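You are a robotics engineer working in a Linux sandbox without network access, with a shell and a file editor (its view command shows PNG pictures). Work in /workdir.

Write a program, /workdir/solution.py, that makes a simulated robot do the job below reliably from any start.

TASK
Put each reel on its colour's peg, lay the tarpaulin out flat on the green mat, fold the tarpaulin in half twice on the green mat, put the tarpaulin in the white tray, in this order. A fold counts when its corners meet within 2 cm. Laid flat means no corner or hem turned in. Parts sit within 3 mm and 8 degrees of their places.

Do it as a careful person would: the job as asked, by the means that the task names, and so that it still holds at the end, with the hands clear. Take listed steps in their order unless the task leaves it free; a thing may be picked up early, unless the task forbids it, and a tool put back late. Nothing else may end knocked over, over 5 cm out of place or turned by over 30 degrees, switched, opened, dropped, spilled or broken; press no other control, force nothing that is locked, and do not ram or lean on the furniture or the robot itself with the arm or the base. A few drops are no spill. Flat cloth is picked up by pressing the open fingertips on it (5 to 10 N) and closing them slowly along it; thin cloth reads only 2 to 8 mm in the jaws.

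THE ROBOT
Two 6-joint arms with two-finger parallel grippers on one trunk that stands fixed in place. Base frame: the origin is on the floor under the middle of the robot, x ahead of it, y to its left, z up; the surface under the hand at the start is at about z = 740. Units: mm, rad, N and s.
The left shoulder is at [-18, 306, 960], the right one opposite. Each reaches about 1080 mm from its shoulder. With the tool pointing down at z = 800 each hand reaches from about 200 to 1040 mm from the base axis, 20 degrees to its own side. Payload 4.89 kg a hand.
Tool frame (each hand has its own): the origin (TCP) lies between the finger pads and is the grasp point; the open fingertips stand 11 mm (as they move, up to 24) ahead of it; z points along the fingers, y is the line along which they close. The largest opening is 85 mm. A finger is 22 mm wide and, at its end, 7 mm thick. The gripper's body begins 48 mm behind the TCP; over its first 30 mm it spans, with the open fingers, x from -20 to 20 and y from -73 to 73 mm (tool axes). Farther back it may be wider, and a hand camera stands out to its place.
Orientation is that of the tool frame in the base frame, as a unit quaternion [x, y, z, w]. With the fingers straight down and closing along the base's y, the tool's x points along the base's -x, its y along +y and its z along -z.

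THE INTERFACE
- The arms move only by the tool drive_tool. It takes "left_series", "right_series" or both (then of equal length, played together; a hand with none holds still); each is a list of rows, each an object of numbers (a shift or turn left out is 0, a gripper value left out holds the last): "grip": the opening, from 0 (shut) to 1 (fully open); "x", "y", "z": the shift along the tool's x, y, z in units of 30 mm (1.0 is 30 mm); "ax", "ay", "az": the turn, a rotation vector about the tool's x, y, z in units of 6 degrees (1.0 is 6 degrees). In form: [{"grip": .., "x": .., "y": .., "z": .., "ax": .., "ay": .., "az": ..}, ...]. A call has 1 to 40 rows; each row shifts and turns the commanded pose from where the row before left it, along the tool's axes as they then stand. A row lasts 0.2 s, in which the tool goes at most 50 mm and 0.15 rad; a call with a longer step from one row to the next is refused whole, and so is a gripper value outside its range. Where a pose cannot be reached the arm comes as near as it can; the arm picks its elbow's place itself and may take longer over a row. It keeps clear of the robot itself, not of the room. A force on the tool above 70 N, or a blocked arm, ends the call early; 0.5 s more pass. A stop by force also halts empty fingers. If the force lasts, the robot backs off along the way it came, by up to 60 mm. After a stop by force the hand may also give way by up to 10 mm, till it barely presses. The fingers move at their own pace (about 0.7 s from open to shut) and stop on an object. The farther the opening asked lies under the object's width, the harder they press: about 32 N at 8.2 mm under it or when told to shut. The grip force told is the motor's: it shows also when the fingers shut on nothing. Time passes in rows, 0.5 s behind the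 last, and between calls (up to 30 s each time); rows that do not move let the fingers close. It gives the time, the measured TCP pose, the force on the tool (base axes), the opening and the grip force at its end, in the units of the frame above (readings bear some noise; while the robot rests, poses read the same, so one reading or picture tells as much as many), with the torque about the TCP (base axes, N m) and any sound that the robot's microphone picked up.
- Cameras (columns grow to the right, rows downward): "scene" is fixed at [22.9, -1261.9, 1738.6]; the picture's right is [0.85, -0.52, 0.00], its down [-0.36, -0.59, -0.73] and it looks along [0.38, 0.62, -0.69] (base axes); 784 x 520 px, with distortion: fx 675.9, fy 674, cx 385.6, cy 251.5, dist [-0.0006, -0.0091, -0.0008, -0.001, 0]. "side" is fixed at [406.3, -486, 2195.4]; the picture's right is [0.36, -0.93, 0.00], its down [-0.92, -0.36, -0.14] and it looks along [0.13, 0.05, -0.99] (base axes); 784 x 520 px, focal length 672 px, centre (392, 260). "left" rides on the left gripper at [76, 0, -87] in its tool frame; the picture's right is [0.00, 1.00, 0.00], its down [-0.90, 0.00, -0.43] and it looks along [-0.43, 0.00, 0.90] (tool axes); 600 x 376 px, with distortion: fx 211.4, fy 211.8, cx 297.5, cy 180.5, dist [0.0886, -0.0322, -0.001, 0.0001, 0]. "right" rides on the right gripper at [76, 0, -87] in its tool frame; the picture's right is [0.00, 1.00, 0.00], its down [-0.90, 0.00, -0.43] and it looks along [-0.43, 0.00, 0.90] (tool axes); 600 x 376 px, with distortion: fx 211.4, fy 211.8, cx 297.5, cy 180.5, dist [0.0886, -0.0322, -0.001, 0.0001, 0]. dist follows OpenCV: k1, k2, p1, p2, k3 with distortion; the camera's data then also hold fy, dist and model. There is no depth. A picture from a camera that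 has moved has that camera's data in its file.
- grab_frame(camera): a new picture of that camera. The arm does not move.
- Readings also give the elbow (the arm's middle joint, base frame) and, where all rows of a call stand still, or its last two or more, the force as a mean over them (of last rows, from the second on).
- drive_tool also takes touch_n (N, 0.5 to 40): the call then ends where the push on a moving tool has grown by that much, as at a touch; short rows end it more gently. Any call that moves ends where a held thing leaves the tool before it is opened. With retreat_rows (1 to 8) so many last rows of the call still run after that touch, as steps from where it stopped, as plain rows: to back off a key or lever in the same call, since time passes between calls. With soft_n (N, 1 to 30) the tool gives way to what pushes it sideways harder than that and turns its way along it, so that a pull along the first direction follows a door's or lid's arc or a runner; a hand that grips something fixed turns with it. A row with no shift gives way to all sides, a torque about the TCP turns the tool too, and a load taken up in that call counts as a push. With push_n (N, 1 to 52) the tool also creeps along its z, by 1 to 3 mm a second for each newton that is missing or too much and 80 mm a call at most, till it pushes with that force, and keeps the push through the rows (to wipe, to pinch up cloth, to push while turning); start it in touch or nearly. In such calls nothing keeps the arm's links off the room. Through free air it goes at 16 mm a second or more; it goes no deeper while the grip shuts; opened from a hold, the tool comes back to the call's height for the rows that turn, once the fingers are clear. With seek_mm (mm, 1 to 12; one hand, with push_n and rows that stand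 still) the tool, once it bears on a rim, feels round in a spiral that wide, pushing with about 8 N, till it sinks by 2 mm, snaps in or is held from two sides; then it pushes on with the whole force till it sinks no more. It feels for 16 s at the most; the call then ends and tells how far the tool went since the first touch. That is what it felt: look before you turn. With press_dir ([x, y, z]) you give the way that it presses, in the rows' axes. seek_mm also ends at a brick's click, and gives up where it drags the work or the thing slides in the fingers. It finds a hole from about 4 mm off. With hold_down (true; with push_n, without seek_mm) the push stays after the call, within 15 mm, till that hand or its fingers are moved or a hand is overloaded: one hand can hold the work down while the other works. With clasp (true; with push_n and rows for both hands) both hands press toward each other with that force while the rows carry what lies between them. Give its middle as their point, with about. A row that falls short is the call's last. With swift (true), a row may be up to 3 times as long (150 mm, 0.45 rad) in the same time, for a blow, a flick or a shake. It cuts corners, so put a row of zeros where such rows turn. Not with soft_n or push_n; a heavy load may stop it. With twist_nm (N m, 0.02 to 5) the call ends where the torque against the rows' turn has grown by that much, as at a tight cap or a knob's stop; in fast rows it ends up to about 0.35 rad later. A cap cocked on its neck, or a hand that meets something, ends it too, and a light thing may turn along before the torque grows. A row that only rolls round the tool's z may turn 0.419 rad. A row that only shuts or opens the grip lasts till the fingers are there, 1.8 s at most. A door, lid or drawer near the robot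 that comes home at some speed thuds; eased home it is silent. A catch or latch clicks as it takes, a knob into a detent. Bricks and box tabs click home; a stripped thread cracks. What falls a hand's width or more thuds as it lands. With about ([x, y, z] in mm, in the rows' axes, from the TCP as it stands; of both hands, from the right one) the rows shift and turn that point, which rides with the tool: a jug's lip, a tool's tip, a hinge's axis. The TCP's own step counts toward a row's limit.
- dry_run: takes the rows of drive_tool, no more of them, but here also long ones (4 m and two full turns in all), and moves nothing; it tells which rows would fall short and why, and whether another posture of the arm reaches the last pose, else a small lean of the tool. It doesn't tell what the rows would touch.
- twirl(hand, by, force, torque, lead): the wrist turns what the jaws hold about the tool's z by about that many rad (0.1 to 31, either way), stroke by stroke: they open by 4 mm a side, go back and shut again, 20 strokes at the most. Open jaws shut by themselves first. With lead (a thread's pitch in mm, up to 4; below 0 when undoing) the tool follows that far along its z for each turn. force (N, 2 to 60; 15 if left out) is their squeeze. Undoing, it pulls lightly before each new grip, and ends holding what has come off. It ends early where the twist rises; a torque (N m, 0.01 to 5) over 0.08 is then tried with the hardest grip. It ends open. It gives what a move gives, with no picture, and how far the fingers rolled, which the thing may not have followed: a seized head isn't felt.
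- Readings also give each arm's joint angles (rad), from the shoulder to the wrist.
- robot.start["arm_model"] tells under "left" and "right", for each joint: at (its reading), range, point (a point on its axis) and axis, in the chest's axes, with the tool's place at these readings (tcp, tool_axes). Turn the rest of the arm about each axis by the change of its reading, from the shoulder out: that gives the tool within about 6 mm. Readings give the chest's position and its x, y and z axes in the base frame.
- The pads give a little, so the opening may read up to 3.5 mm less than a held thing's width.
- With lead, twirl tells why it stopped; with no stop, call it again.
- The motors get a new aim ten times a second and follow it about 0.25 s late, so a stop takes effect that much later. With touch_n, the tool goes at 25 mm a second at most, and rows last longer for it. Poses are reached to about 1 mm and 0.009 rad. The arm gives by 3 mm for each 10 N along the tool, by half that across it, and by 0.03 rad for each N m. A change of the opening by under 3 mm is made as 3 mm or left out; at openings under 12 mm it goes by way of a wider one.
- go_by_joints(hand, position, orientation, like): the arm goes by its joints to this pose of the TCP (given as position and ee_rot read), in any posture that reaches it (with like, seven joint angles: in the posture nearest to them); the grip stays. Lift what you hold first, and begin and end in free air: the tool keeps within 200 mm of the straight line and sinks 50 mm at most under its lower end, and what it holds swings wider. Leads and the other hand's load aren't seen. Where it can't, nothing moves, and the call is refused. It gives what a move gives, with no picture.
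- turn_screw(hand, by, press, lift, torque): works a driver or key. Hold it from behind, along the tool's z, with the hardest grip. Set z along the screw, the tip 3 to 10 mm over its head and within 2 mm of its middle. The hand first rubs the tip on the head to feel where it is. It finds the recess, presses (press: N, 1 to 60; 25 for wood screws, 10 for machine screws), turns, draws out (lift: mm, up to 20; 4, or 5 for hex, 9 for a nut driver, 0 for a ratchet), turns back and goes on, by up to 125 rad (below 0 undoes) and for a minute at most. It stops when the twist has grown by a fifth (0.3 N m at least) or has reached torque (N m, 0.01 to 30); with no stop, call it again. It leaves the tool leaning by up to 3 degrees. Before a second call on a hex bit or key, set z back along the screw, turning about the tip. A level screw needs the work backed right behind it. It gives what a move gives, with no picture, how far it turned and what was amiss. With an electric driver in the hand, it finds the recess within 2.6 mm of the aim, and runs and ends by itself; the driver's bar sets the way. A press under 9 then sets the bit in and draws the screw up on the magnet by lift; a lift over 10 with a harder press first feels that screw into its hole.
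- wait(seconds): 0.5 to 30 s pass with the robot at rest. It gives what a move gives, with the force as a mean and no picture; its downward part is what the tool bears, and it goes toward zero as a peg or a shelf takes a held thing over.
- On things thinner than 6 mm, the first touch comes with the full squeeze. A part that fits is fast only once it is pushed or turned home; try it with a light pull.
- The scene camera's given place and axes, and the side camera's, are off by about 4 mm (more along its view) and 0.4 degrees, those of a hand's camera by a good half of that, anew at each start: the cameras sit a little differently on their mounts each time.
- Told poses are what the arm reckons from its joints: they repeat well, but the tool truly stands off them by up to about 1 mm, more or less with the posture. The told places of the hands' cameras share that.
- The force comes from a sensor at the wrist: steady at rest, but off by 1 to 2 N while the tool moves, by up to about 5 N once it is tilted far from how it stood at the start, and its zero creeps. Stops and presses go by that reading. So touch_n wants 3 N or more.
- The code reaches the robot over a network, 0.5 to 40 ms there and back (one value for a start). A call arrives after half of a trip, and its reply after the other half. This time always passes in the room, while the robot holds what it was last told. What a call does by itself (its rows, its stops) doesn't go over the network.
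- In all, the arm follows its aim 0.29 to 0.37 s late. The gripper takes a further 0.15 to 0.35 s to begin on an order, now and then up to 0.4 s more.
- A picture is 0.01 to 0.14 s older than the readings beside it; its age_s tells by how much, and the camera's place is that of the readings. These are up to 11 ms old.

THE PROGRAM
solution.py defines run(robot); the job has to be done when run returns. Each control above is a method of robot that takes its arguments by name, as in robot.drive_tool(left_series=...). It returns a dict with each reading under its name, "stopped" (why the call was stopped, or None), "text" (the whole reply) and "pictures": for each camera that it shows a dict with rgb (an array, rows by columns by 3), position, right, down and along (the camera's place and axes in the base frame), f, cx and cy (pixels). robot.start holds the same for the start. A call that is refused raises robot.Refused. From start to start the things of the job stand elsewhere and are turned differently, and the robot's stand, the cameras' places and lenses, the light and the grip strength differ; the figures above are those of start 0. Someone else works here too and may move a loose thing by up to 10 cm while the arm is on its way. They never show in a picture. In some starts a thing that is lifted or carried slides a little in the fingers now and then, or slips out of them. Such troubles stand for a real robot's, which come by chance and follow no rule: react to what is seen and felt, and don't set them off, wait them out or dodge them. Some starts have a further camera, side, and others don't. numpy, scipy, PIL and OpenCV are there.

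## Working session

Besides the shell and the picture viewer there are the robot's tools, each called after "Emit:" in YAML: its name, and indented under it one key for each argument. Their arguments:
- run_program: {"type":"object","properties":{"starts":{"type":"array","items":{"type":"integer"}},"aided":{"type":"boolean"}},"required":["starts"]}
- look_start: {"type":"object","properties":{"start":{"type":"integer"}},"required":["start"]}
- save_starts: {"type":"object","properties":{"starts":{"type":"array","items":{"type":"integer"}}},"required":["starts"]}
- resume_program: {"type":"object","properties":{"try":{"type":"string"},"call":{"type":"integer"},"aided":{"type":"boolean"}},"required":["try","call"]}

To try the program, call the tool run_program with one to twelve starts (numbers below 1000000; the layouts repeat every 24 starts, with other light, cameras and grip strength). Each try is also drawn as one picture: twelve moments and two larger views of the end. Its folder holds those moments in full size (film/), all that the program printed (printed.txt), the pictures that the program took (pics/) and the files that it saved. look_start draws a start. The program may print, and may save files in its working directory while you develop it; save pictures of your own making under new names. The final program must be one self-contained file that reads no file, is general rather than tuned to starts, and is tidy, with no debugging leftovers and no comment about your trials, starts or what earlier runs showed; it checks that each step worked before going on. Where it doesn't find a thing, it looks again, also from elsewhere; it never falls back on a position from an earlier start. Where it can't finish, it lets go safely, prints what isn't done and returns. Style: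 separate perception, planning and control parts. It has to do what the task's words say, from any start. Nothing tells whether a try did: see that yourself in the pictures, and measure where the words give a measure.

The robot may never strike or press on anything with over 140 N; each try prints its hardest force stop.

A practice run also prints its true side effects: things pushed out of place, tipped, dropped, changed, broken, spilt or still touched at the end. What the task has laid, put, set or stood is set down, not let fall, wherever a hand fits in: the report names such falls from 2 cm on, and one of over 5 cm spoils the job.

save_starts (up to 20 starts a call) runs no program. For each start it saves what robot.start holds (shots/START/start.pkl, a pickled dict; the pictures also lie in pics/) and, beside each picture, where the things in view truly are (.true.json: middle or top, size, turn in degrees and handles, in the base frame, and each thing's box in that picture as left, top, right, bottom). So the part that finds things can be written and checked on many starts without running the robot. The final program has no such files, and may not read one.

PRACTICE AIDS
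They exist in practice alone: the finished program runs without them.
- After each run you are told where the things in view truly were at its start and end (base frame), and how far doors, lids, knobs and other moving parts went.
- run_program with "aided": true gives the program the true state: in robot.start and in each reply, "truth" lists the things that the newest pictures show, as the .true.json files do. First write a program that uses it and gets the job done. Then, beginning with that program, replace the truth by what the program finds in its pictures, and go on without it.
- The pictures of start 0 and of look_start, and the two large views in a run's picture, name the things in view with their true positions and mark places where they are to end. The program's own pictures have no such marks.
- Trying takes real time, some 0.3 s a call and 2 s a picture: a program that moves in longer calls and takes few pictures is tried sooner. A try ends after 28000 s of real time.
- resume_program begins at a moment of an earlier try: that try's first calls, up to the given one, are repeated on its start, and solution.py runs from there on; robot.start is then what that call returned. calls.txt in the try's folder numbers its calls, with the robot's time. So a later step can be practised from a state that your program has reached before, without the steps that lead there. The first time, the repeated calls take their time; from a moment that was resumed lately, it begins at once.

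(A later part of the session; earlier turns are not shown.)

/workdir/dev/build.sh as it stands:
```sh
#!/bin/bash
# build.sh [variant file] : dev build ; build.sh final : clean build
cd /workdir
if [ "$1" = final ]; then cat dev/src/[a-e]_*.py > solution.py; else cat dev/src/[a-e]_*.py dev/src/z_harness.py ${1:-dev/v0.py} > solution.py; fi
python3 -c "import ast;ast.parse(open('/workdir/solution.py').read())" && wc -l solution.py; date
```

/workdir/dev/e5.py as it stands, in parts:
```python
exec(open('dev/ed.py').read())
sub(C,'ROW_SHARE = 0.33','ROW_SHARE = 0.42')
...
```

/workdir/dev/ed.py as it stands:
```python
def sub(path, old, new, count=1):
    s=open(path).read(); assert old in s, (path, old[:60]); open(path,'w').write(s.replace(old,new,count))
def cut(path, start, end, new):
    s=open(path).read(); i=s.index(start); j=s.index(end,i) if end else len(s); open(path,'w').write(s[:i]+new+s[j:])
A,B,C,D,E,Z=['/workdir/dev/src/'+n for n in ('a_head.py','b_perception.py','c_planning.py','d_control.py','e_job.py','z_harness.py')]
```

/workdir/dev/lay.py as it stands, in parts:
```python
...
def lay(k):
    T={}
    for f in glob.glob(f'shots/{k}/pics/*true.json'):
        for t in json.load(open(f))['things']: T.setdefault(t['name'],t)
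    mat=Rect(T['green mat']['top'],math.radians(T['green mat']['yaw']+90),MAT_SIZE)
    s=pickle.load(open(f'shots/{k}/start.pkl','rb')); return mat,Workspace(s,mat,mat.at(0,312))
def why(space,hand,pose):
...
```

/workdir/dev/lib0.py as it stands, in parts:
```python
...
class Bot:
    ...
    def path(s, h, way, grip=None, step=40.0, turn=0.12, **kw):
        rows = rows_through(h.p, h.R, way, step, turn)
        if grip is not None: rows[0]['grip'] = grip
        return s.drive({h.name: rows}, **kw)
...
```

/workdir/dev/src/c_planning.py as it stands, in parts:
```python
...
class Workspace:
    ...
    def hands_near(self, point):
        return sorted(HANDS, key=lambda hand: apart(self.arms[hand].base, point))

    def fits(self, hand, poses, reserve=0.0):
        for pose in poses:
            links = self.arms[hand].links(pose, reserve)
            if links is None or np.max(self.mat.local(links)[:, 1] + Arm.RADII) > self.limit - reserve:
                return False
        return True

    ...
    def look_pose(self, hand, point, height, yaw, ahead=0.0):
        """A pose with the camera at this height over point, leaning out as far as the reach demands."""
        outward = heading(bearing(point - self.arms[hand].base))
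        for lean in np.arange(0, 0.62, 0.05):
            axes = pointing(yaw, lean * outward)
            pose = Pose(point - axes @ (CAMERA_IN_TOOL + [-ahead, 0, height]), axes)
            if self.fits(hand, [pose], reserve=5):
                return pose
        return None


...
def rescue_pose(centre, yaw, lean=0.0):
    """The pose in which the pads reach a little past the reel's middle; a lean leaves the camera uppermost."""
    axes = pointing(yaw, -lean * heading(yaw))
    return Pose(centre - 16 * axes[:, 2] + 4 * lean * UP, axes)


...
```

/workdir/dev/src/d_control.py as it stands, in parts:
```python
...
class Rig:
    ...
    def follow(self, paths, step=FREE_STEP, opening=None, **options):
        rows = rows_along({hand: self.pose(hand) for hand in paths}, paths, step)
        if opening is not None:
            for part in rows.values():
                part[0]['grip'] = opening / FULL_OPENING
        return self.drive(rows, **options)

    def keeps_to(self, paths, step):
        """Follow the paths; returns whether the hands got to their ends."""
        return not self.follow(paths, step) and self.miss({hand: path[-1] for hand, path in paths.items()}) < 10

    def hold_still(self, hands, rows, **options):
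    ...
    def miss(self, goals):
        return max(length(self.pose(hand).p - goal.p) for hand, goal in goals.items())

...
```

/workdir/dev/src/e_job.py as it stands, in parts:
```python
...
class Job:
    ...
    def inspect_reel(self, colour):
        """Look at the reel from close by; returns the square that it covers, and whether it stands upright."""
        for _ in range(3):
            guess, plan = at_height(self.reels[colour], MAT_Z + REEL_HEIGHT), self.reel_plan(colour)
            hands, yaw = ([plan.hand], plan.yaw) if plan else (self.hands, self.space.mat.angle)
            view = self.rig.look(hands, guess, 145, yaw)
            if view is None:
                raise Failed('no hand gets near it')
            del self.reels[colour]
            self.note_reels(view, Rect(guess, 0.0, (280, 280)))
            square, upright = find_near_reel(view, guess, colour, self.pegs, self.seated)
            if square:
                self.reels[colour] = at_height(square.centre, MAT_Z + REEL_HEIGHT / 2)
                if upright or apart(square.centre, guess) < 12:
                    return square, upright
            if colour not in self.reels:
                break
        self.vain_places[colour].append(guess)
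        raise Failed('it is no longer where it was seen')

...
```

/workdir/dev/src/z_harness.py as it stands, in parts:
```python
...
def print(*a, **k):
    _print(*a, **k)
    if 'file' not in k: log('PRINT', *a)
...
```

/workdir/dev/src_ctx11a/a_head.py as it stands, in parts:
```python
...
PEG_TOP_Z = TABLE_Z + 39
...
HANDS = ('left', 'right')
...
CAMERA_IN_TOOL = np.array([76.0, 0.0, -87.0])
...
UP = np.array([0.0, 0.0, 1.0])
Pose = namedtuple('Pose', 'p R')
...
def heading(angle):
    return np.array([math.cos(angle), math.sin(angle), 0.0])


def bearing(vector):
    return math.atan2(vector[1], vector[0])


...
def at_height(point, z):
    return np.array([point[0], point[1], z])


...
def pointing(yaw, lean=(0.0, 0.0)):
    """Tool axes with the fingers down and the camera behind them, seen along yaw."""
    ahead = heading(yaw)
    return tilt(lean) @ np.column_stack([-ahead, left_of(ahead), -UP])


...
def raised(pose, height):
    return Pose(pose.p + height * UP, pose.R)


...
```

```bash
cd /workdir; grep -l "CALIB.*None" runs/0[345]*/log.txt; head -30 runs/054_start984/log.txt | cut -c1-170; cat dev/lay.py; cat dev/lp.py
```

```text
runs/039_start48/log.txt
runs/043_start1008/log.txt
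runs/043_start960/log.txt
runs/043_start984/log.txt
runs/045_start0/log.txt
runs/046_start960/log.txt
runs/046_start984/log.txt
runs/054_start960/log.txt
runs/054_start984/log.txt
LAYOUT 0 {} 03:31:53
  #1 t3.2 r6 9 rows {} ('l', [345.6, 126.1, 1039.7], [0.3, -0.4, -0.4], 85.3) 
  #2 t5.8 r9 9 rows {} ('r', [625.5, -437.3, 1124.9], [0.1, 0.0, 0.1], 85.3) 
  #3 grab right
  #4 t9.2 r17 9 rows {} ('r', [467.1, -370.9, 1040.6], [0.0, -0.6, 0.3], 85.3) 
  #5 t13.5 r23 18 rows {} ('l', [285.6, -546.0, 809.2], [0.5, -0.2, 0.2], 85.3) 
  #6 grab left
  #7 t14.5 r27 1 rows {} ('r', [467.2, -371.1, 1040.4], [-0.2, 0.3, 0.2], 85.3) 
  #8 t20.0 r35 24 rows {} ('l', [310.4, -557.8, 851.2], [0.5, -0.6, 0.0], 85.3) 
  #9 grab left
  #10 t21.2 r40 2 rows {} ('r', [469.5, -432.8, 1039.9], [0.5, -0.1, 0.2], 85.3) 
  #11 t24.3 r44 12 rows {} ('l', [289.5, -489.3, 828.6], [0.4, -0.4, 0.0], 85.3) 
  #12 grab left
CALIB left [ 0.9 -1.4  1.8 -0.3 -4.8  3.9] {'black': array([ 263.8, -643.4]), 'green': array([ 298.3, -608.2]), 'yellow': array([ 332.8, -573.2]), 'red': array([ 367.4, -
  #13 t28.9 r52 18 rows {} ('l', [215.8, 41.8, 1038.7], [0.2, -0.2, 0.0], 85.3) 
  #14 t31.4 r56 9 rows {} ('r', [338.5, -633.4, 833.3], [-0.2, 0.3, 0.0], 85.3) 
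  #15 grab right
  #16 t34.6 r62 12 rows {} ('r', [378.0, -613.4, 832.7], [-0.4, 0.2, 0.4], 85.3) 
  #17 grab right
CALIB right None {'black': array([ 263.8, -643.4]), 'green': array([ 298.3, -608.2]), 'yellow': array([ 332.8, -573.2]), 'red': array([ 367.4, -538.2])}
  #18 t36.5 r66 6 rows {} ('r', [353.0, -636.1, 994.9], [0.2, -0.5, -0.1], 85.3) 
  #19 grab right
  #20 t39.2 r71 9 rows {} ('r', [332.3, -628.2, 837.6], [0.1, -0.1, -0.1], 85.3) 
  #21 grab right
  #22 t42.4 r76 12 rows {} ('r', [371.0, -611.2, 837.7], [-0.1, 0.1, -0.1], 85.3) 
  #23 grab right
CALIB right None {'black': array([ 257.1, -639.5]), 'green': array([ 291.8, -604.8]), 'yellow': array([ 326.4, -570. ]), 'red': array([ 361.1, -535.2])}
SURVEY mat [[ 627.7 -438.3] -45.0 [330. 410.]] limit 427 bay [[ 424.6 -702.4] -44.9 [240. 198.]] tray [[ 397.7 -675.6] -44.9 [330. 210.]] {'green': array([ 601.9, -317.8]
  #24 t46.8 r84 18 rows {} ('r', [531.8, -388.2, 825.7], [0.0, -0.3, 0.6], 85.3) 
  #25 grab right
exec(open('/workdir/dev/lp.py').read())
np.set_printoptions(precision=2,suppress=True,linewidth=200)
def lay(k):
    T={}
    for f in glob.glob(f'shots/{k}/pics/*true.json'):
        for t in json.load(open(f))['things']: T.setdefault(t['name'],t)
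    mat=Rect(T['green mat']['top'],math.radians(T['green mat']['yaw']+90),MAT_SIZE)
    s=pickle.load(open(f'shots/{k}/start.pkl','rb')); return mat,Workspace(s,mat,mat.at(0,312))
def why(space,hand,pose):
    arm=space.arms[hand]
    x,y,z=pose.R.T
    ahead=heading(arm.facing(pose)); outward=arm.side*left_of(ahead)
    wa=unit((z@ahead)*UP-z[2]*ahead); wrist=pose.p-arm.TOOL*z; bend=wrist-arm.WRIST*wa; end=bend+arm.WRIST_OFFSET*outward
    span=length(end-arm.base); roll=math.acos(np.clip(-(x@wa),-1,1))
    l=arm.links(pose,-13)
    wall=None if l is None else np.max(space.mat.local(l)[:,1]+Arm.RADII)-space.limit
    return round(span), round(roll,2), None if wall is None else round(wall)
import sys,pickle,json,glob,time,os
exec(''.join(open(f).read() for f in sorted(glob.glob('/workdir/dev/src/[a-e]_*.py'))))
np.set_printoptions(precision=2,suppress=True,linewidth=200)
def pic(f):
    f=f.replace('.png',''); d=json.load(open(f+'.json')); d['rgb']=cv2.imread(f+'.png')[:,:,::-1].copy()
    return View(f.split('_')[-1],d)
def show(ims,cols=None,name='dev/o.jpg'):
    ims=[np.uint8(np.clip(i if i.ndim==3 else np.repeat(i[...,None],3,2),0,1)*255)[:,:,::-1] for i in map(np.float32,ims)]
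    h=max(i.shape[0] for i in ims); w=max(i.shape[1] for i in ims)
    ims=[cv2.copyMakeBorder(i,0,h-i.shape[0]+2,0,w-i.shape[1]+2,0) for i in ims]; cols=cols or len(ims)
    while len(ims)%cols: ims.append(np.zeros_like(ims[0]))
    cv2.imwrite('/workdir/'+name,np.vstack([np.hstack(ims[i:i+cols]) for i in range(0,len(ims),cols)]),[1,92])
```

```bash
cd /workdir; cp -r dev/src dev/src_ctx12a; cat > dev/t40.py <<'E'
exec(open('/workdir/dev/lay.py').read())
mat,space=lay(0)
pegs={'black':[263.8,-643.4,745],'green':[298.3,-608.2,745],'yellow':[332.8,-573.2,745],'red':[367.4,-538.2,745.]}
pegs={k:np.array(v) for k,v in pegs.items()}
tray=np.array([397.7,-675.6,0])
for hand in HANDS:
    facing=bearing(tray-space.arms[hand].base)
    for yaw in facing+np.radians([135,90,45,0,-45,-90,-135]):
        point=min(pegs.values(),key=heading(yaw).dot)
        outward=heading(bearing(point-space.arms[hand].base))
        ok=[]
        for lean in np.arange(-0.6,0.62,0.1):
            axes=pointing(yaw,lean*outward)
            pose=Pose(point-axes@(CAMERA_IN_TOOL+[0,0,175]),axes)
            ok.append(space.fits(hand,[pose],5))
        axes=pointing(yaw); pose=Pose(point-axes@(CAMERA_IN_TOOL+[0,0,175]),axes)
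        print(hand,round(math.degrees(yaw-facing)),point[:2],''.join('#' if o else '.' for o in ok),why(space,hand,pose), pose.p)
E
python3 dev/t40.py
```

```text
left 135 [ 263.8 -643.4] ...........## (923, 2.29, None) [ 299.32 -576.21  833.  ]
left 90 [ 263.8 -643.4] ............. (975, 1.49, None) [ 336.43 -621.01  833.  ]
left 45 [ 263.8 -643.4] ............. (1030, 0.72, None) [ 330.99 -678.92  833.  ]
left 0 [ 367.4 -538.2] ............# (981, 0.13, None) [ 389.79 -610.83  833.  ]
left -45 [ 367.4 -538.2] ............# (959, 0.87, None) [ 331.88 -605.39  833.  ]
left -90 [ 367.4 -538.2] ..........### (906, 1.64, None) [ 294.77 -560.59  833.  ]
left -135 [ 367.4 -538.2] ........##### (852, 2.45, None) [ 300.21 -502.68  833.  ]
right 135 [ 263.8 -643.4] #####........ (155, 2.94, None) [ 253.35 -568.12  833.  ]
right 90 [ 263.8 -643.4] #######...... (202, 1.97, -587) [ 309.64 -582.78  833.  ]
right 45 [ 263.8 -643.4] ########..... (252, 1.18, -604) [ 339.08 -632.95  833.  ]
right 0 [ 263.8 -643.4] #########.... (278, 0.51, -615) [ 324.42 -689.24  833.  ]
right -45 [ 367.4 -538.2] #########.... (272, 0.52, -606) [ 377.85 -613.48  833.  ]
right -90 [ 367.4 -538.2] #######...... (220, 1.18, -594) [ 321.56 -598.82  833.  ]
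right -135 [ 367.4 -538.2] ######....... (173, 1.97, None) [ 292.12 -548.65  833.  ]
```

```bash
cd /workdir; cat > dev/t41.py <<'E'
exec(open('/workdir/dev/lay.py').read())
mat,space=lay(9)
hand='right'
base=space.arms[hand].base
for lean in (0,0.3,0.6,0.75,0.9,1.05,1.2):
    out=heading(0.2)
    def far(f): return max([d for d in range(700,1200,5) if space.fits(hand,f(at_height(base+d*out,755)),5)]+[0])
    def look(h,ahead=0):
        def f(p):
            axes=pointing(0.2,lean*out); return [Pose(p+13*UP-axes@(CAMERA_IN_TOOL+[-ahead,0,h]),axes)]
        return f
    def resc(p):
        pose=rescue_pose(p,0.2+math.pi,lean); return [pose,raised(pose,60)]
    def resc2(p):
        pose=rescue_pose(p,0.2,-lean); return [pose,raised(pose,60)]
    print(lean,'look145',far(look(145)),'look220',far(look(220)),'look ahead',far(look(145,80)),'resc',far(resc),far(resc2))
E
python3 dev/t41.py
```

```text
0 look145 820 look220 810 look ahead 900 resc 0 895
0.3 look145 910 look220 925 look ahead 990 resc 0 975
0.6 look145 995 look220 1030 look ahead 1060 resc 0 1035
0.75 look145 1030 look220 1075 look ahead 1085 resc 0 1050
0.9 look145 1055 look220 1115 look ahead 1100 resc 0 1060
1.05 look145 1075 look220 1145 look ahead 1110 resc 0 1065
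1.2 look145 1090 look220 1160 look ahead 1105 resc 0 1055
```

```bash
cd /workdir; cat > /tmp/e.py <<'E'
exec(open('dev/ed.py').read())
sub(C,'''        """A pose with the camera at this height over point, leaning out as far as the reach demands."""
        outward = heading(bearing(point - self.arms[hand].base))
        for lean in np.arange(0, 0.62, 0.05):
            axes = pointing(yaw, lean * outward)
            pose = Pose(point - axes @ (CAMERA_IN_TOOL + [-ahead, 0, height]), axes)
            if self.fits(hand, [pose], reserve=5):
''','''        """A pose with the camera at this height over point, leaning out or in as far as the reach demands."""
        outward = heading(bearing(point - self.arms[hand].base))
        for lean in sorted(np.arange(-8, 19) * 0.05, key=abs):
            axes = pointing(yaw, lean * outward)
            pose = Pose(point - axes @ (CAMERA_IN_TOOL + [-ahead, 0, height]), axes)
            if pose.p[2] > PEG_TOP_Z + 20 and self.fits(hand, [pose], reserve=5):
''')
sub(D,'''        """Follow the paths; returns whether the hands got to their ends."""
        return not self.follow(paths, step) and self.miss({hand: path[-1] for hand, path in paths.items()}) < 10
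''','''        """Follow the paths; returns whether the hands got to their ends, but for the drift of a long way."""
        ends = {hand: path[-1] for hand, path in paths.items()}
        allowed = 8 + 0.04 * self.miss(ends)
        return not self.follow(paths, step) and self.miss(ends) < allowed
''')
sub(E,'''            hands, yaw = ([plan.hand], plan.yaw) if plan else (self.hands, self.space.mat.angle)
''','''            hands = [plan.hand] if plan else self.space.hands_near(guess)
            yaw = plan.yaw if plan else bearing(guess - self.space.arms[hands[0]].base)
''')
E
python3 /tmp/e.py; cat dev/v0.py; cat dev/gaps.py; dev/build.sh
```

```text
def variant(k): return {}
import sys,re,glob,numpy as np
def nums(s): return [float(x) for x in re.findall(r'-?\d+\.?\d*(?:e-?\d+)?', s)]
for r in sorted(sum((glob.glob(f'runs/{a}_*') for a in sys.argv[1:]),[])):
    L=open(r+'/log.txt').read().split('\n')
    T=[l for l in L if l.startswith('TARP f2')]
    f1=[l for l in L if l.startswith('TARP f1')]
    s=''
    if T:
        c0=np.array(nums(T[0][8:])[:12]).reshape(4,3); order=np.argsort(-c0[:,2],kind='stable')
        def rel(l,sg):
            c=np.array(nums(l[8:])[:12]).reshape(4,3); x=(c-c.mean(0))[order]*sg; return f'{x[:,0].round().astype(int).tolist()} {x[:,1].round().astype(int).tolist()}'
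        s=rel(T[0],-1)+' -> '+rel(T[-1],1)+' top '+str(nums(T[-1][8:])[12])
    print(r[9:],'f1',f1[0].split('MAX')[1] if f1 else '','f2',''.join(l.split('MAX')[1] for l in T),s,'holds',[l.split()[1][0] for l in L if l.startswith('HOLD')],'offs',sum(l.startswith('OFFS') for l in L),'dry',sum('dry' in l for l in L),[l[6:50] for l in L if l.startswith(('PRINT','CRASH')) and 'reel' not in l])
1971 solution.py
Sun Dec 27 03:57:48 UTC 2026
```

Emit:
run_program:
  starts: [960,984,1008,1032,972,978,996,1010,1013,1019,1022,1029]
  aided: true

```text
start 960: the program ran to its end; ended at 280 s after 154 calls; force stops 0; side effects: none; picture: runs/055_start960/film.png
truly, at the start (base frame, mm): red strap reel middle [610.0, -623.0, 755.0], turned -151.0 degrees; yellow strap reel middle [541.0, -532.0, 755.0], turned -167.0 degrees; green strap reel middle [606.0, -323.0, 755.0], turned -153.0 degrees; black strap reel middle [485.0, -445.0, 755.0], turned 73.0 degrees; tarpaulin middle [882.0, -227.0, 741.0], its own corners [[1109.0, -261.0, 745.0], [856.0, -9.0, 743.0], [664.0, -189.0, 745.0], [917.0, -445.0, 741.0]], 100% lying open; green mat top [636.0, -438.0, 742.0], turned -135.0 degrees; white tray top [430.0, -706.0, 745.0], turned -135.0 degrees; white tray middle [403.0, -679.0, 758.0], turned -135.0 degrees; spare servo middle [232.0, -733.0, 750.0], turned -127.0 degrees; bearing packet middle [308.0, -810.0, 749.0], turned -141.0 degrees
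truly, at the end (base frame, mm): red strap reel middle [367.0, -539.0, 758.0], turned -151.0 degrees; yellow strap reel middle [333.0, -574.0, 758.0], turned -168.0 degrees; green strap reel middle [298.0, -608.0, 758.0], turned -152.0 degrees; black strap reel middle [263.0, -644.0, 758.0], turned 73.0 degrees; tarpaulin middle [433.0, -716.0, 749.0], its own corners [[530.0, -772.0, 746.0], [513.0, -770.0, 746.0], [528.0, -765.0, 753.0], [529.0, -766.0, 748.0]], 28% lying open; green mat top [636.0, -438.0, 742.0], turned -135.0 degrees; white tray top [430.0, -706.0, 745.0], turned -135.0 degrees; white tray middle [403.0, -679.0, 758.0], turned -135.0 degrees; bearing packet middle [308.0, -810.0, 749.0], turned -141.0 degrees; spare servo middle [232.0, -733.0, 750.0], turned -127.0 degrees; spares box left side middle [231.0, -849.0, 741.0], turned to -0.0 degrees (shut 90.0, open 0.0); spares box left front ear middle [168.0, -786.0, 741.0], turned to -0.0 degrees (shut 90.0, open 0.0); spares box left back ear middle [293.0, -912.0, 741.0], turned to 0.0 degrees (shut 90.0, open 0.0); spares box left lid wing middle [350.0, -982.0, 741.0], turned to 0.0 degrees (shut 90.0, open 0.0)
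truly, parts that move: spares box left front ear turns from 90 (shut) to 0 (open) degrees: -0 at the start, -0 to -0 on the way, -0 at the end; spares box left side turns from 90 (shut) to 0 (open) degrees: -0 at the start, -0 to -0 on the way, -0 at the end; spares box left back ear turns from 90 (shut) to 0 (open) degrees: 0 at the start, 0 to 0 on the way, 0 at the end; spares box inner wall turns from 90 (shut) to 0 (open) degrees: -0 at the start, -0 to -0 on the way, -0 at the end; spares box wall top turns from 90 (shut) to 0 (open) degrees: -0 at the start, -0 to -0 on the way, -0 at the end; spares box front wall turns from 90 (shut) to 0 (open) degrees: -0 at the start, -0 to -0 on the way, -0 at the end; spares box left lid wing turns from 90 (shut) to 0 (open) degrees: 0 at the start, 0 to 0 on the way, 0 at the end; spares box back wall turns from 90 (shut) to 0 (open) degrees: -0 at the start, -0 to -0 on the way, -0 at the end
Done.

start 984: the program ran to its end; ended at 312 s after 173 calls; force stops 0; side effects: none; picture: runs/055_start984/film.png
truly, at the start (base frame, mm): red strap reel middle [610.0, -623.0, 755.0], turned -151.0 degrees; yellow strap reel middle [541.0, -532.0, 755.0], turned -167.0 degrees; green strap reel middle [606.0, -323.0, 755.0], turned -153.0 degrees; black strap reel middle [485.0, -445.0, 755.0], turned 73.0 degrees; tarpaulin middle [882.0, -227.0, 741.0], its own corners [[1109.0, -261.0, 745.0], [856.0, -9.0, 743.0], [664.0, -189.0, 745.0], [917.0, -445.0, 741.0]], 100% lying open; green mat top [636.0, -438.0, 742.0], turned -135.0 degrees; white tray top [430.0, -706.0, 745.0], turned -135.0 degrees; white tray middle [403.0, -679.0, 758.0], turned -135.0 degrees; bearing packet middle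 [308.0, -810.0, 749.0], turned -141.0 degrees; spare servo middle [232.0, -733.0, 750.0], turned -127.0 degrees; spares box left side middle [231.0, -849.0, 741.0], turned to -0.0 degrees (shut 90.0, open 0.0); spares box left back ear middle [293.0, -912.0, 741.0], turned to 0.0 degrees (shut 90.0, open 0.0); spares box left front ear middle [168.0, -786.0, 741.0], turned to -0.0 degrees (shut 90.0, open 0.0)
truly, at the end (base frame, mm): red strap reel middle [366.0, -538.0, 758.0], turned -150.0 degrees; yellow strap reel middle [331.0, -573.0, 758.0], turned -167.0 degrees; green strap reel middle [296.0, -607.0, 758.0], turned -154.0 degrees; black strap reel middle [262.0, -642.0, 758.0], turned 73.0 degrees; tarpaulin middle [432.0, -715.0, 750.0], its own corners [[533.0, -766.0, 746.0], [519.0, -760.0, 746.0], [522.0, -763.0, 755.0], [523.0, -767.0, 750.0]], 27% lying open; green mat top [636.0, -438.0, 742.0], turned -135.0 degrees; white tray top [430.0, -706.0, 745.0], turned -135.0 degrees; white tray middle [403.0, -679.0, 758.0], turned -135.0 degrees; bearing packet middle [308.0, -810.0, 749.0], turned -141.0 degrees; spare servo middle [232.0, -733.0, 750.0], turned -127.0 degrees; spares box left side middle [231.0, -849.0, 741.0], turned to -0.0 degrees (shut 90.0, open 0.0); spares box left front ear middle [168.0, -786.0, 741.0], turned to -0.0 degrees (shut 90.0, open 0.0); spares box left back ear middle [293.0, -912.0, 741.0], turned to 0.0 degrees (shut 90.0, open 0.0); spares box left lid wing middle [350.0, -982.0, 741.0], turned to 0.0 degrees (shut 90.0, open 0.0)
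truly, parts that move: spares box left side turns from 90 (shut) to 0 (open) degrees: -0 at the start, -0 to -0 on the way, -0 at the end; spares box left back ear turns from 90 (shut) to 0 (open) degrees: 0 at the start, 0 to 0 on the way, 0 at the end; spares box left front ear turns from 90 (shut) to 0 (open) degrees: -0 at the start, -0 to -0 on the way, -0 at the end; spares box inner wall turns from 90 (shut) to 0 (open) degrees: -0 at the start, -0 to -0 on the way, -0 at the end; spares box wall top turns from 90 (shut) to 0 (open) degrees: -0 at the start, -0 to -0 on the way, -0 at the end; spares box front wall turns from 90 (shut) to 0 (open) degrees: -0 at the start, -0 to -0 on the way, -0 at the end; spares box left lid wing turns from 90 (shut) to 0 (open) degrees: 0 at the start, 0 to 0 on the way, 0 at the end; spares box back wall turns from 90 (shut) to 0 (open) degrees: -0 at the start, -0 to -0 on the way, -0 at the end
The green reel: the fingers missed it.
Done.

start 1008: the program ran to its end; ended at 296 s after 166 calls; force stops 0; side effects: none; picture: runs/055_start1008/film.png
truly, at the start (base frame, mm): red strap reel middle [610.0, -623.0, 755.0], turned -151.0 degrees; yellow strap reel middle [541.0, -532.0, 755.0], turned -167.0 degrees; green strap reel middle [606.0, -323.0, 755.0], turned -153.0 degrees; black strap reel middle [485.0, -445.0, 755.0], turned 73.0 degrees; tarpaulin middle [882.0, -227.0, 741.0], its own corners [[1109.0, -261.0, 745.0], [856.0, -9.0, 743.0], [664.0, -189.0, 745.0], [917.0, -445.0, 741.0]], 100% lying open; green mat top [636.0, -438.0, 742.0], turned -135.0 degrees; white tray top [430.0, -706.0, 745.0], turned -135.0 degrees; white tray middle [403.0, -679.0, 758.0],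 turned -135.0 degrees; spare servo middle [232.0, -733.0, 750.0], turned -127.0 degrees; bearing packet middle [308.0, -810.0, 749.0], turned -141.0 degrees
truly, at the end (base frame, mm): red strap reel middle [365.0, -536.0, 758.0], turned -150.0 degrees; yellow strap reel middle [330.0, -571.0, 758.0], turned -167.0 degrees; green strap reel middle [295.0, -607.0, 758.0], turned -152.0 degrees; black strap reel middle [261.0, -641.0, 758.0], turned 73.0 degrees; tarpaulin middle [434.0, -714.0, 750.0], its own corners [[533.0, -766.0, 746.0], [522.0, -755.0, 746.0], [523.0, -768.0, 755.0], [527.0, -768.0, 749.0]], 27% lying open; green mat top [636.0, -438.0, 742.0], turned -135.0 degrees; white tray top [429.0, -704.0, 745.0], turned -135.0 degrees; white tray middle [402.0, -677.0, 758.0], turned -135.0 degrees; bearing packet middle [308.0, -810.0, 749.0], turned -141.0 degrees; spare servo middle [232.0, -733.0, 750.0], turned -127.0 degrees; spares box left side middle [231.0, -849.0, 741.0], turned to -0.0 degrees (shut 90.0, open 0.0); spares box left front ear middle [168.0, -786.0, 741.0], turned to -0.0 degrees (shut 90.0, open 0.0); spares box left back ear middle [293.0, -912.0, 741.0], turned to 0.0 degrees (shut 90.0, open 0.0); spares box left lid wing middle [350.0, -982.0, 741.0], turned to 0.0 degrees (shut 90.0, open 0.0)
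truly, parts that move: spares box left front ear turns from 90 (shut) to 0 (open) degrees: -0 at the start, -0 to -0 on the way, -0 at the end; spares box left side turns from 90 (shut) to 0 (open) degrees: -0 at the start, -0 to -0 on the way, -0 at the end; spares box inner wall turns from 90 (shut) to 0 (open) degrees: -0 at the start, -0 to -0 on the way, -0 at the end; spares box left back ear turns from 90 (shut) to 0 (open) degrees: 0 at the start, 0 to 0 on the way, 0 at the end; spares box wall top turns from 90 (shut) to 0 (open) degrees: -0 at the start, -0 to -0 on the way, -0 at the end; spares box front wall turns from 90 (shut) to 0 (open) degrees: -0 at the start, -0 to -0 on the way, -0 at the end; spares box left lid wing turns from 90 (shut) to 0 (open) degrees: 0 at the start, 0 to 0 on the way, 0 at the end; spares box back wall turns from 90 (shut) to 0 (open) degrees: -0 at the start, -0 to -0 on the way, -0 at the end
Done.

start 1032: the program ran to its end; ended at 358 s after 200 calls; force stops 0; side effects: none; picture: runs/055_start1032/film.png
truly, at the start (base frame, mm): red strap reel middle [609.0, -624.0, 755.0], turned -151.0 degrees; yellow strap reel middle [541.0, -532.0, 755.0], turned -167.0 degrees; green strap reel middle [606.0, -323.0, 755.0], turned -153.0 degrees; black strap reel middle [485.0, -445.0, 755.0], turned 73.0 degrees; tarpaulin middle [882.0, -227.0, 741.0], its own corners [[1108.0, -261.0, 745.0], [856.0, -9.0, 743.0], [664.0, -189.0, 745.0], [917.0, -445.0, 741.0]], 100% lying open; green mat top [636.0, -439.0, 742.0], turned -135.0 degrees; white tray top [430.0, -706.0, 745.0], turned -135.0 degrees; white tray middle [403.0, -679.0, 758.0], turned -135.0 degrees; spare servo middle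 [232.0, -733.0, 750.0], turned -127.0 degrees; bearing packet middle [307.0, -810.0, 749.0], turned -141.0 degrees; spares box left front ear middle [168.0, -786.0, 741.0], turned to -0.0 degrees (shut 90.0, open 0.0)
truly, at the end (base frame, mm): red strap reel middle [367.0, -539.0, 758.0], turned -151.0 degrees; yellow strap reel middle [331.0, -573.0, 758.0], turned -168.0 degrees; green strap reel middle [297.0, -608.0, 758.0], turned -153.0 degrees; black strap reel middle [262.0, -642.0, 758.0], turned 73.0 degrees; tarpaulin middle [432.0, -717.0, 749.0], its own corners [[534.0, -764.0, 746.0], [520.0, -758.0, 746.0], [527.0, -761.0, 755.0], [530.0, -762.0, 748.0]], 27% lying open; green mat top [636.0, -439.0, 742.0], turned -135.0 degrees; white tray top [430.0, -706.0, 745.0], turned -135.0 degrees; white tray middle [403.0, -679.0, 758.0], turned -135.0 degrees; bearing packet middle [307.0, -810.0, 749.0], turned -141.0 degrees; spare servo middle [232.0, -733.0, 750.0], turned -127.0 degrees; spares box left side middle [231.0, -849.0, 741.0], turned to -0.0 degrees (shut 90.0, open 0.0); spares box left front ear middle [168.0, -786.0, 741.0], turned to -0.0 degrees (shut 90.0, open 0.0); spares box left back ear middle [293.0, -912.0, 741.0], turned to 0.0 degrees (shut 90.0, open 0.0); spares box left lid wing middle [349.0, -982.0, 741.0], turned to 0.0 degrees (shut 90.0, open 0.0)
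truly, parts that move: spares box left front ear turns from 90 (shut) to 0 (open) degrees: -0 at the start, -0 to -0 on the way, -0 at the end; spares box left side turns from 90 (shut) to 0 (open) degrees: -0 at the start, -0 to -0 on the way, -0 at the end; spares box left back ear turns from 90 (shut) to 0 (open) degrees: 0 at the start, 0 to 0 on the way, 0 at the end; spares box inner wall turns from 90 (shut) to 0 (open) degrees: -0 at the start, -0 to -0 on the way, -0 at the end; spares box wall top turns from 90 (shut) to 0 (open) degrees: -0 at the start, -0 to -0 on the way, -0 at the end; spares box front wall turns from 90 (shut) to 0 (open) degrees: -0 at the start, -0 to -0 on the way, -0 at the end; spares box left lid wing turns from 90 (shut) to 0 (open) degrees: 0 at the start, 0 to 0 on the way, 0 at the end; spares box back wall turns from 90 (shut) to 0 (open) degrees: -0 at the start, -0 to -0 on the way, -0 at the end
Done.

start 972: the program ran to its end; ended at 322 s after 172 calls; force stops 0; side effects: none; picture: runs/055_start972/film.png
truly, at the start (base frame, mm): red strap reel middle [735.0, 169.0, 755.0], turned 51.0 degrees; yellow strap reel middle [609.0, 237.0, 755.0], turned 33.0 degrees; green strap reel middle [682.0, 66.0, 755.0], turned -76.0 degrees; black strap reel middle [787.0, 250.0, 755.0], turned -178.0 degrees; tarpaulin middle [662.0, 552.0, 741.0], its own corners [[811.0, 699.0, 718.0], [475.0, 661.0, 724.0], [504.0, 394.0, 742.0], [860.0, 456.0, 742.0]], 100% lying open; green mat top [710.0, 240.0, 742.0], turned -90.0 degrees; white tray top [753.0, -95.0, 745.0], turned -90.0 degrees; white tray middle [715.0, -95.0, 758.0], turned -90.0 degrees; spare servo middle [632.0, -255.0,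 750.0], turned -82.0 degrees; bearing packet middle [740.0, -255.0, 749.0], turned -96.0 degrees; spares box left front ear middle [625.0, -337.0, 741.0], turned to -0.0 degrees (shut 90.0, open 0.0)
truly, at the end (base frame, mm): red strap reel middle [590.0, -22.0, 758.0], turned 50.0 degrees; yellow strap reel middle [590.0, -71.0, 758.0], turned 33.0 degrees; green strap reel middle [590.0, -120.0, 758.0], turned -76.0 degrees; black strap reel middle [590.0, -169.0, 758.0], turned -178.0 degrees; tarpaulin middle [754.0, -96.0, 751.0], its own corners [[690.0, -7.0, 746.0], [702.0, -13.0, 746.0], [695.0, -16.0, 752.0], [697.0, -14.0, 749.0]], 25% lying open; green mat top [710.0, 240.0, 742.0], turned -90.0 degrees; white tray top [753.0, -95.0, 745.0], turned -90.0 degrees; spare servo middle [632.0, -255.0, 750.0], turned -82.0 degrees; spares box left front ear middle [625.0, -337.0, 741.0], turned to -0.0 degrees (shut 90.0, open 0.0); spares box inner wall middle [566.0, -450.0, 741.0], turned to -0.0 degrees (shut 90.0, open 0.0); spares box wall top middle [595.0, -450.0, 741.0], turned to -0.0 degrees (shut 90.0, open 0.0); spares box front wall middle [625.0, -450.0, 741.0], turned to -0.0 degrees (shut 90.0, open 0.0); spares box left side middle [714.0, -337.0, 741.0], turned to -0.0 degrees (shut 90.0, open 0.0); bearing packet middle [740.0, -255.0, 749.0], turned -96.0 degrees; spares box middle [714.0, -450.0, 741.0], turned -90.0 degrees; spares box right front ear middle [625.0, -563.0, 741.0], turned to -0.0 degrees (shut 90.0, open 0.0)
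truly, parts that move: spares box left front ear turns from 90 (shut) to 0 (open) degrees: -0 at the start, -0 to -0 on the way, -0 at the end; spares box inner wall turns from 90 (shut) to 0 (open) degrees: -0 at the start, -0 to -0 on the way, -0 at the end; spares box left side turns from 90 (shut) to 0 (open) degrees: -0 at the start, -0 to -0 on the way, -0 at the end; spares box wall top turns from 90 (shut) to 0 (open) degrees: -0 at the start, -0 to -0 on the way, -0 at the end; spares box front wall turns from 90 (shut) to 0 (open) degrees: -0 at the start, -0 to -0 on the way, -0 at the end; spares box left back ear turns from 90 (shut) to 0 (open) degrees: 0 at the start, 0 to 0 on the way, 0 at the end; spares box left lid wing turns from 90 (shut) to 0 (open) degrees: 0 at the start, 0 to 0 on the way, 0 at the end; spares box right front ear turns from 90 (shut) to 0 (open) degrees: -0 at the start, -0 to -0 on the way, -0 at the end
Done.

start 978: the program ran to its end; ended at 338 s after 180 calls; force stops 0; side effects: none; picture: runs/055_start978/film.png
truly, at the start (base frame, mm): red strap reel middle [677.0, 11.0, 755.0], turned -164.0 degrees; yellow strap reel middle [828.0, 92.0, 755.0], turned -38.0 degrees; green strap reel middle [839.0, -38.0, 755.0], turned -46.0 degrees; black strap reel middle [705.0, 187.0, 755.0], turned -73.0 degrees; tarpaulin middle [768.0, 454.0, 741.0], its own corners [[971.0, 567.0, 741.0], [628.0, 599.0, 763.0], [570.0, 350.0, 744.0], [927.0, 301.0, 741.0]], 100% lying open; green mat top [710.0, 140.0, 742.0], turned -90.0 degrees; white tray top [753.0, -195.0, 745.0], turned -90.0 degrees; white tray middle [715.0, -195.0, 758.0], turned -90.0 degrees; spare servo middle [632.0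, -355.0, 750.0], turned -82.0 degrees
truly, at the end (base frame, mm): red strap reel middle [590.0, -121.0, 758.0], turned -164.0 degrees; yellow strap reel middle [590.0, -170.0, 758.0], turned -52.0 degrees; green strap reel middle [589.0, -220.0, 758.0], turned -61.0 degrees; black strap reel middle [589.0, -268.0, 758.0], turned -73.0 degrees; tarpaulin middle [744.0, -191.0, 753.0], its own corners [[688.0, -101.0, 751.0], [688.0, -110.0, 749.0], [687.0, -101.0, 748.0], [695.0, -106.0, 746.0]], 25% lying open; green mat top [710.0, 140.0, 742.0], turned -90.0 degrees; white tray top [753.0, -195.0, 745.0], turned -90.0 degrees; spare servo middle [632.0, -355.0, 750.0], turned -82.0 degrees; spares box left front ear middle [625.0, -437.0, 741.0], turned to -0.0 degrees (shut 90.0, open 0.0); spares box inner wall middle [566.0, -550.0, 741.0], turned to -0.0 degrees (shut 90.0, open 0.0); spares box wall top middle [595.0, -550.0, 741.0], turned to -0.0 degrees (shut 90.0, open 0.0); spares box front wall middle [625.0, -550.0, 741.0], turned to -0.0 degrees (shut 90.0, open 0.0); spares box left side middle [714.0, -437.0, 741.0], turned to -0.0 degrees (shut 90.0, open 0.0); bearing packet middle [740.0, -355.0, 749.0], turned -96.0 degrees; white tray middle [715.0, -195.0, 758.0], turned -90.0 degrees; spares box middle [714.0, -550.0, 741.0], turned -90.0 degrees
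truly, parts that move: spares box left front ear turns from 90 (shut) to 0 (open) degrees: -0 at the start, -0 to -0 on the way, -0 at the end; spares box left side turns from 90 (shut) to 0 (open) degrees: -0 at the start, -0 to -0 on the way, -0 at the end; spares box inner wall turns from 90 (shut) to 0 (open) degrees: -0 at the start, -0 to -0 on the way, -0 at the end; spares box wall top turns from 90 (shut) to 0 (open) degrees: -0 at the start, -0 to -0 on the way, -0 at the end; spares box front wall turns from 90 (shut) to 0 (open) degrees: -0 at the start, -0 to -0 on the way, -0 at the end; spares box left back ear turns from 90 (shut) to 0 (open) degrees: 0 at the start, 0 to 0 on the way, 0 at the end; spares box left lid wing turns from 90 (shut) to 0 (open) degrees: 0 at the start, 0 to 0 on the way, 0 at the end; spares box right front ear turns from 90 (shut) to 0 (open) degrees: -0 at the start, -0 to -0 on the way, -0 at the end
The yellow reel: it slipped out of the fingers.
Done.

start 996: the program ran to its end; ended at 327 s after 177 calls; force stops 0; side effects: none; picture: runs/055_start996/film.png
truly, at the start (base frame, mm): red strap reel middle [735.0, 169.0, 755.0], turned 51.0 degrees; yellow strap reel middle [609.0, 237.0, 755.0], turned 33.0 degrees; green strap reel middle [682.0, 66.0, 755.0], turned -76.0 degrees; black strap reel middle [787.0, 250.0, 755.0], turned -178.0 degrees; tarpaulin middle [662.0, 552.0, 741.0], its own corners [[811.0, 699.0, 718.0], [475.0, 661.0, 724.0], [504.0, 394.0, 742.0], [860.0, 456.0, 742.0]], 100% lying open; green mat top [710.0, 240.0, 742.0], turned -90.0 degrees; white tray top [753.0, -95.0, 745.0], turned -90.0 degrees; white tray middle [715.0, -95.0, 758.0], turned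 -90.0 degrees; spare servo middle [632.0, -255.0, 750.0], turned -82.0 degrees; bearing packet middle [740.0, -255.0, 749.0], turned -96.0 degrees; spares box left front ear middle [625.0, -337.0, 741.0], turned to -0.0 degrees (shut 90.0, open 0.0); spares box left side middle [714.0, -337.0, 741.0], turned to -0.0 degrees (shut 90.0, open 0.0)
truly, at the end (base frame, mm): red strap reel middle [590.0, -22.0, 758.0], turned 50.0 degrees; yellow strap reel middle [589.0, -71.0, 758.0], turned 33.0 degrees; green strap reel middle [590.0, -119.0, 758.0], turned -75.0 degrees; black strap reel middle [590.0, -169.0, 758.0], turned -179.0 degrees; tarpaulin middle [751.0, -98.0, 752.0], its own corners [[691.0, -10.0, 746.0], [704.0, -15.0, 746.0], [691.0, -17.0, 750.0], [693.0, -14.0, 748.0]], 26% lying open; green mat top [710.0, 240.0, 742.0], turned -90.0 degrees; white tray top [753.0, -95.0, 745.0], turned -90.0 degrees; spare servo middle [632.0, -255.0, 750.0], turned -82.0 degrees; spares box left front ear middle [625.0, -337.0, 741.0], turned to -0.0 degrees (shut 90.0, open 0.0); spares box inner wall middle [566.0, -450.0, 741.0], turned to -0.0 degrees (shut 90.0, open 0.0); spares box wall top middle [595.0, -450.0, 741.0], turned to -0.0 degrees (shut 90.0, open 0.0); spares box front wall middle [625.0, -450.0, 741.0], turned to -0.0 degrees (shut 90.0, open 0.0); spares box left side middle [714.0, -337.0, 741.0], turned to -0.0 degrees (shut 90.0, open 0.0); bearing packet middle [740.0, -255.0, 749.0], turned -96.0 degrees; spares box middle [714.0, -450.0, 741.0], turned -90.0 degrees; spares box right front ear middle [625.0, -563.0, 741.0], turned to -0.0 degrees (shut 90.0, open 0.0)
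truly, parts that move: spares box left front ear turns from 90 (shut) to 0 (open) degrees: -0 at the start, -0 to -0 on the way, -0 at the end; spares box left side turns from 90 (shut) to 0 (open) degrees: -0 at the start, -0 to -0 on the way, -0 at the end; spares box inner wall turns from 90 (shut) to 0 (open) degrees: -0 at the start, -0 to -0 on the way, -0 at the end; spares box wall top turns from 90 (shut) to 0 (open) degrees: -0 at the start, -0 to -0 on the way, -0 at the end; spares box front wall turns from 90 (shut) to 0 (open) degrees: -0 at the start, -0 to -0 on the way, -0 at the end; spares box left back ear turns from 90 (shut) to 0 (open) degrees: 0 at the start, 0 to 0 on the way, 0 at the end; spares box left lid wing turns from 90 (shut) to 0 (open) degrees: 0 at the start, 0 to 0 on the way, 0 at the end; spares box right front ear turns from 90 (shut) to 0 (open) degrees: -0 at the start, -0 to -0 on the way, -0 at the end
Done.

start 1010: the program ran to its end; ended at 337 s after 178 calls; force stops 0; side effects: none; picture: runs/055_start1010/film.png
truly, at the start (base frame, mm): red strap reel middle [742.0, 225.0, 755.0], turned -7.0 degrees; yellow strap reel middle [786.0, 170.0, 755.0], turned -126.0 degrees; green strap reel middle [670.0, 137.0, 755.0], turned -120.0 degrees; black strap reel middle [819.0, 83.0, 755.0], turned 10.0 degrees; tarpaulin middle [671.0, 569.0, 741.0], its own corners [[862.0, 699.0, 742.0], [511.0, 699.0, 743.0], [483.0, 449.0, 741.0], [843.0, 431.0, 743.0]], 100% lying open; green mat top [710.0, 240.0, 742.0], turned -90.0 degrees; white tray top [753.0, -95.0, 745.0], turned -90.0 degrees; white tray middle [715.0, -95.0, 758.0], turned -90.0 degrees; spare servo middle [632.0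, -255.0, 750.0], turned -82.0 degrees; bearing packet middle [740.0, -255.0, 749.0], turned -96.0 degrees; spares box left front ear middle [625.0, -337.0, 741.0], turned to -0.0 degrees (shut 90.0, open 0.0); spares box left side middle [714.0, -337.0, 741.0], turned to -0.0 degrees (shut 90.0, open 0.0)
truly, at the end (base frame, mm): red strap reel middle [590.0, -22.0, 758.0], turned -8.0 degrees; yellow strap reel middle [591.0, -70.0, 758.0], turned -127.0 degrees; green strap reel middle [591.0, -119.0, 758.0], turned -120.0 degrees; black strap reel middle [590.0, -169.0, 758.0], turned -57.0 degrees; tarpaulin middle [753.0, -94.0, 753.0], its own corners [[698.0, -8.0, 748.0], [696.0, -16.0, 749.0], [690.0, -10.0, 746.0], [701.0, -15.0, 746.0]], 25% lying open; green mat top [710.0, 240.0, 742.0], turned -90.0 degrees; white tray top [753.0, -95.0, 745.0], turned -90.0 degrees; spare servo middle [632.0, -255.0, 750.0], turned -82.0 degrees; spares box left front ear middle [625.0, -337.0, 741.0], turned to -0.0 degrees (shut 90.0, open 0.0); spares box inner wall middle [566.0, -450.0, 741.0], turned to -0.0 degrees (shut 90.0, open 0.0); spares box wall top middle [595.0, -450.0, 741.0], turned to -0.0 degrees (shut 90.0, open 0.0); spares box front wall middle [625.0, -450.0, 741.0], turned to -0.0 degrees (shut 90.0, open 0.0); spares box left side middle [714.0, -337.0, 741.0], turned to -0.0 degrees (shut 90.0, open 0.0); bearing packet middle [740.0, -255.0, 749.0], turned -96.0 degrees; white tray middle [715.0, -95.0, 758.0], turned -90.0 degrees
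truly, parts that move: spares box left front ear turns from 90 (shut) to 0 (open) degrees: -0 at the start, -0 to -0 on the way, -0 at the end; spares box left side turns from 90 (shut) to 0 (open) degrees: -0 at the start, -0 to -0 on the way, -0 at the end; spares box inner wall turns from 90 (shut) to 0 (open) degrees: -0 at the start, -0 to -0 on the way, -0 at the end; spares box wall top turns from 90 (shut) to 0 (open) degrees: -0 at the start, -0 to -0 on the way, -0 at the end; spares box front wall turns from 90 (shut) to 0 (open) degrees: -0 at the start, -0 to -0 on the way, -0 at the end; spares box left back ear turns from 90 (shut) to 0 (open) degrees: 0 at the start, 0 to 0 on the way, 0 at the end; spares box left lid wing turns from 90 (shut) to 0 (open) degrees: 0 at the start, 0 to 0 on the way, 0 at the end; spares box right front ear turns from 90 (shut) to 0 (open) degrees: -0 at the start, -0 to -0 on the way, -0 at the end
The black reel: the fingers missed it.
Done.

start 1013: the program ran to its end; ended at 379 s after 199 calls; force stops 0; side effects: none; picture: runs/055_start1013/film.png
truly, at the start (base frame, mm): red strap reel middle [605.0, 229.0, 755.0], turned 138.0 degrees; yellow strap reel middle [571.0, 157.0, 755.0], turned -148.0 degrees; green strap reel middle [695.0, 210.0, 755.0], turned -138.0 degrees; black strap reel middle [743.0, 138.0, 755.0], turned 52.0 degrees; tarpaulin middle [664.0, 613.0, 741.0], its own corners [[843.0, 749.0, 758.0], [490.0, 748.0, 739.0], [485.0, 478.0, 744.0], [846.0, 488.0, 742.0]], 100% lying open; green mat top [660.0, 290.0, 742.0], turned -90.0 degrees; white tray top [703.0, -45.0, 745.0], turned -90.0 degrees; white tray middle [665.0, -45.0, 758.0], turned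 -90.0 degrees; spare servo middle [582.0, -205.0, 750.0], turned -82.0 degrees; bearing packet middle [690.0, -205.0, 749.0], turned -96.0 degrees; spares box left front ear middle [575.0, -287.0, 741.0], turned to -0.0 degrees (shut 90.0, open 0.0); spares box left side middle [664.0, -287.0, 741.0], turned to -0.0 degrees (shut 90.0, open 0.0); spares box left back ear middle [752.0, -287.0, 741.0], turned to 0.0 degrees (shut 90.0, open 0.0)
truly, at the end (base frame, mm): red strap reel middle [541.0, 29.0, 758.0], turned 136.0 degrees; yellow strap reel middle [540.0, -20.0, 758.0], turned -154.0 degrees; green strap reel middle [540.0, -68.0, 758.0], turned -138.0 degrees; black strap reel middle [539.0, -118.0, 758.0], turned -46.0 degrees; tarpaulin middle [698.0, -43.0, 753.0], its own corners [[640.0, 44.0, 749.0], [640.0, 38.0, 748.0], [639.0, 41.0, 746.0], [654.0, 37.0, 746.0]], 24% lying open; green mat top [660.0, 290.0, 742.0], turned -90.0 degrees; white tray top [703.0, -45.0, 745.0], turned -90.0 degrees; spares box left front ear middle [575.0, -287.0, 741.0], turned to -0.0 degrees (shut 90.0, open 0.0); spare servo middle [582.0, -205.0, 750.0], turned -82.0 degrees; spares box inner wall middle [516.0, -400.0, 741.0], turned to -0.0 degrees (shut 90.0, open 0.0); spares box wall top middle [545.0, -400.0, 741.0], turned to -0.0 degrees (shut 90.0, open 0.0); spares box front wall middle [575.0, -400.0, 741.0], turned to -0.0 degrees (shut 90.0, open 0.0); spares box left side middle [664.0, -287.0, 741.0], turned to -0.0 degrees (shut 90.0, open 0.0); bearing packet middle [690.0, -205.0, 749.0], turned -96.0 degrees; spares box middle [664.0, -400.0, 741.0], turned -90.0 degrees; spares box right front ear middle [575.0, -513.0, 741.0], turned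 to -0.0 degrees (shut 90.0, open 0.0)
truly, parts that move: spares box left front ear turns from 90 (shut) to 0 (open) degrees: -0 at the start, -0 to -0 on the way, -0 at the end; spares box left side turns from 90 (shut) to 0 (open) degrees: -0 at the start, -0 to -0 on the way, -0 at the end; spares box left back ear turns from 90 (shut) to 0 (open) degrees: 0 at the start, 0 to 0 on the way, 0 at the end; spares box inner wall turns from 90 (shut) to 0 (open) degrees: -0 at the start, -0 to -0 on the way, -0 at the end; spares box wall top turns from 90 (shut) to 0 (open) degrees: -0 at the start, -0 to -0 on the way, -0 at the end; spares box front wall turns from 90 (shut) to 0 (open) degrees: -0 at the start, -0 to -0 on the way, -0 at the end; spares box left lid wing turns from 90 (shut) to 0 (open) degrees: 0 at the start, 0 to 0 on the way, 0 at the end; spares box right front ear turns from 90 (shut) to 0 (open) degrees: -0 at the start, -0 to -0 on the way, -0 at the end
The black reel: stopped in row 11 (left hand): the held thing left the tool; the commanded pose is now the measured one.
The red reel: it slipped out of the fingers.
Done.

start 1019: the program ran to its end; ended at 327 s after 165 calls; force stops 0; side effects: none; picture: runs/055_start1019/film.png
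truly, at the start (base frame, mm): red strap reel middle [861.0, 227.0, 755.0], turned 114.0 degrees; yellow strap reel middle [831.0, 55.0, 755.0], turned -160.0 degrees; green strap reel middle [770.0, 235.0, 755.0], turned -39.0 degrees; black strap reel middle [821.0, 147.0, 755.0], turned 113.0 degrees; tarpaulin middle [860.0, 553.0, 741.0], its own corners [[1050.0, 689.0, 740.0], [690.0, 696.0, 736.0], [675.0, 426.0, 744.0], [1036.0, 419.0, 741.0]], 100% lying open; green mat top [810.0, 240.0, 742.0], turned -90.0 degrees; white tray top [853.0, -95.0, 745.0], turned -90.0 degrees; white tray middle [815.0, -95.0, 758.0], turned -90.0 degrees; spare servo middle [732.0, -255.0, 750.0], turned -82.0 degrees
truly, at the end (base frame, mm): red strap reel middle [689.0, -22.0, 758.0], turned 114.0 degrees; yellow strap reel middle [689.0, -71.0, 758.0], turned -160.0 degrees; green strap reel middle [690.0, -120.0, 758.0], turned -40.0 degrees; black strap reel middle [690.0, -169.0, 758.0], turned 113.0 degrees; tarpaulin middle [852.0, -90.0, 752.0], its own corners [[795.0, -6.0, 748.0], [796.0, -13.0, 748.0], [796.0, -2.0, 746.0], [810.0, -5.0, 746.0]], 25% lying open; green mat top [810.0, 240.0, 742.0], turned -90.0 degrees; white tray top [853.0, -95.0, 745.0], turned -90.0 degrees; spare servo middle [732.0, -255.0, 750.0], turned -82.0 degrees; spares box inner wall middle [666.0, -450.0, 741.0], turned to -0.0 degrees (shut 90.0, open 0.0); spares box left front ear middle [725.0, -337.0, 741.0], turned to -0.0 degrees (shut 90.0, open 0.0); spares box wall top middle [695.0, -450.0, 741.0], turned to -0.0 degrees (shut 90.0, open 0.0); spares box front wall middle [725.0, -450.0, 741.0], turned to -0.0 degrees (shut 90.0, open 0.0)
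truly, parts that move: spares box left front ear turns from 90 (shut) to 0 (open) degrees: -0 at the start, -0 to -0 on the way, -0 at the end; spares box left side turns from 90 (shut) to 0 (open) degrees: -0 at the start, -0 to -0 on the way, -0 at the end; spares box inner wall turns from 90 (shut) to 0 (open) degrees: -0 at the start, -0 to -0 on the way, -0 at the end; spares box wall top turns from 90 (shut) to 0 (open) degrees: -0 at the start, -0 to -0 on the way, -0 at the end; spares box front wall turns from 90 (shut) to 0 (open) degrees: -0 at the start, -0 to -0 on the way, -0 at the end; spares box left back ear turns from 90 (shut) to 0 (open) degrees: 0 at the start, 0 to 0 on the way, 0 at the end; spares box left lid wing turns from 90 (shut) to 0 (open) degrees: 0 at the start, 0 to 0 on the way, 0 at the end; spares box back wall turns from 90 (shut) to 0 (open) degrees: -0 at the start, -0 to -0 on the way, -0 at the end
Done.

start 1022: the program ran to its end; ended at 317 s after 172 calls; force stops 0; side effects: none; picture: runs/055_start1022/film.png
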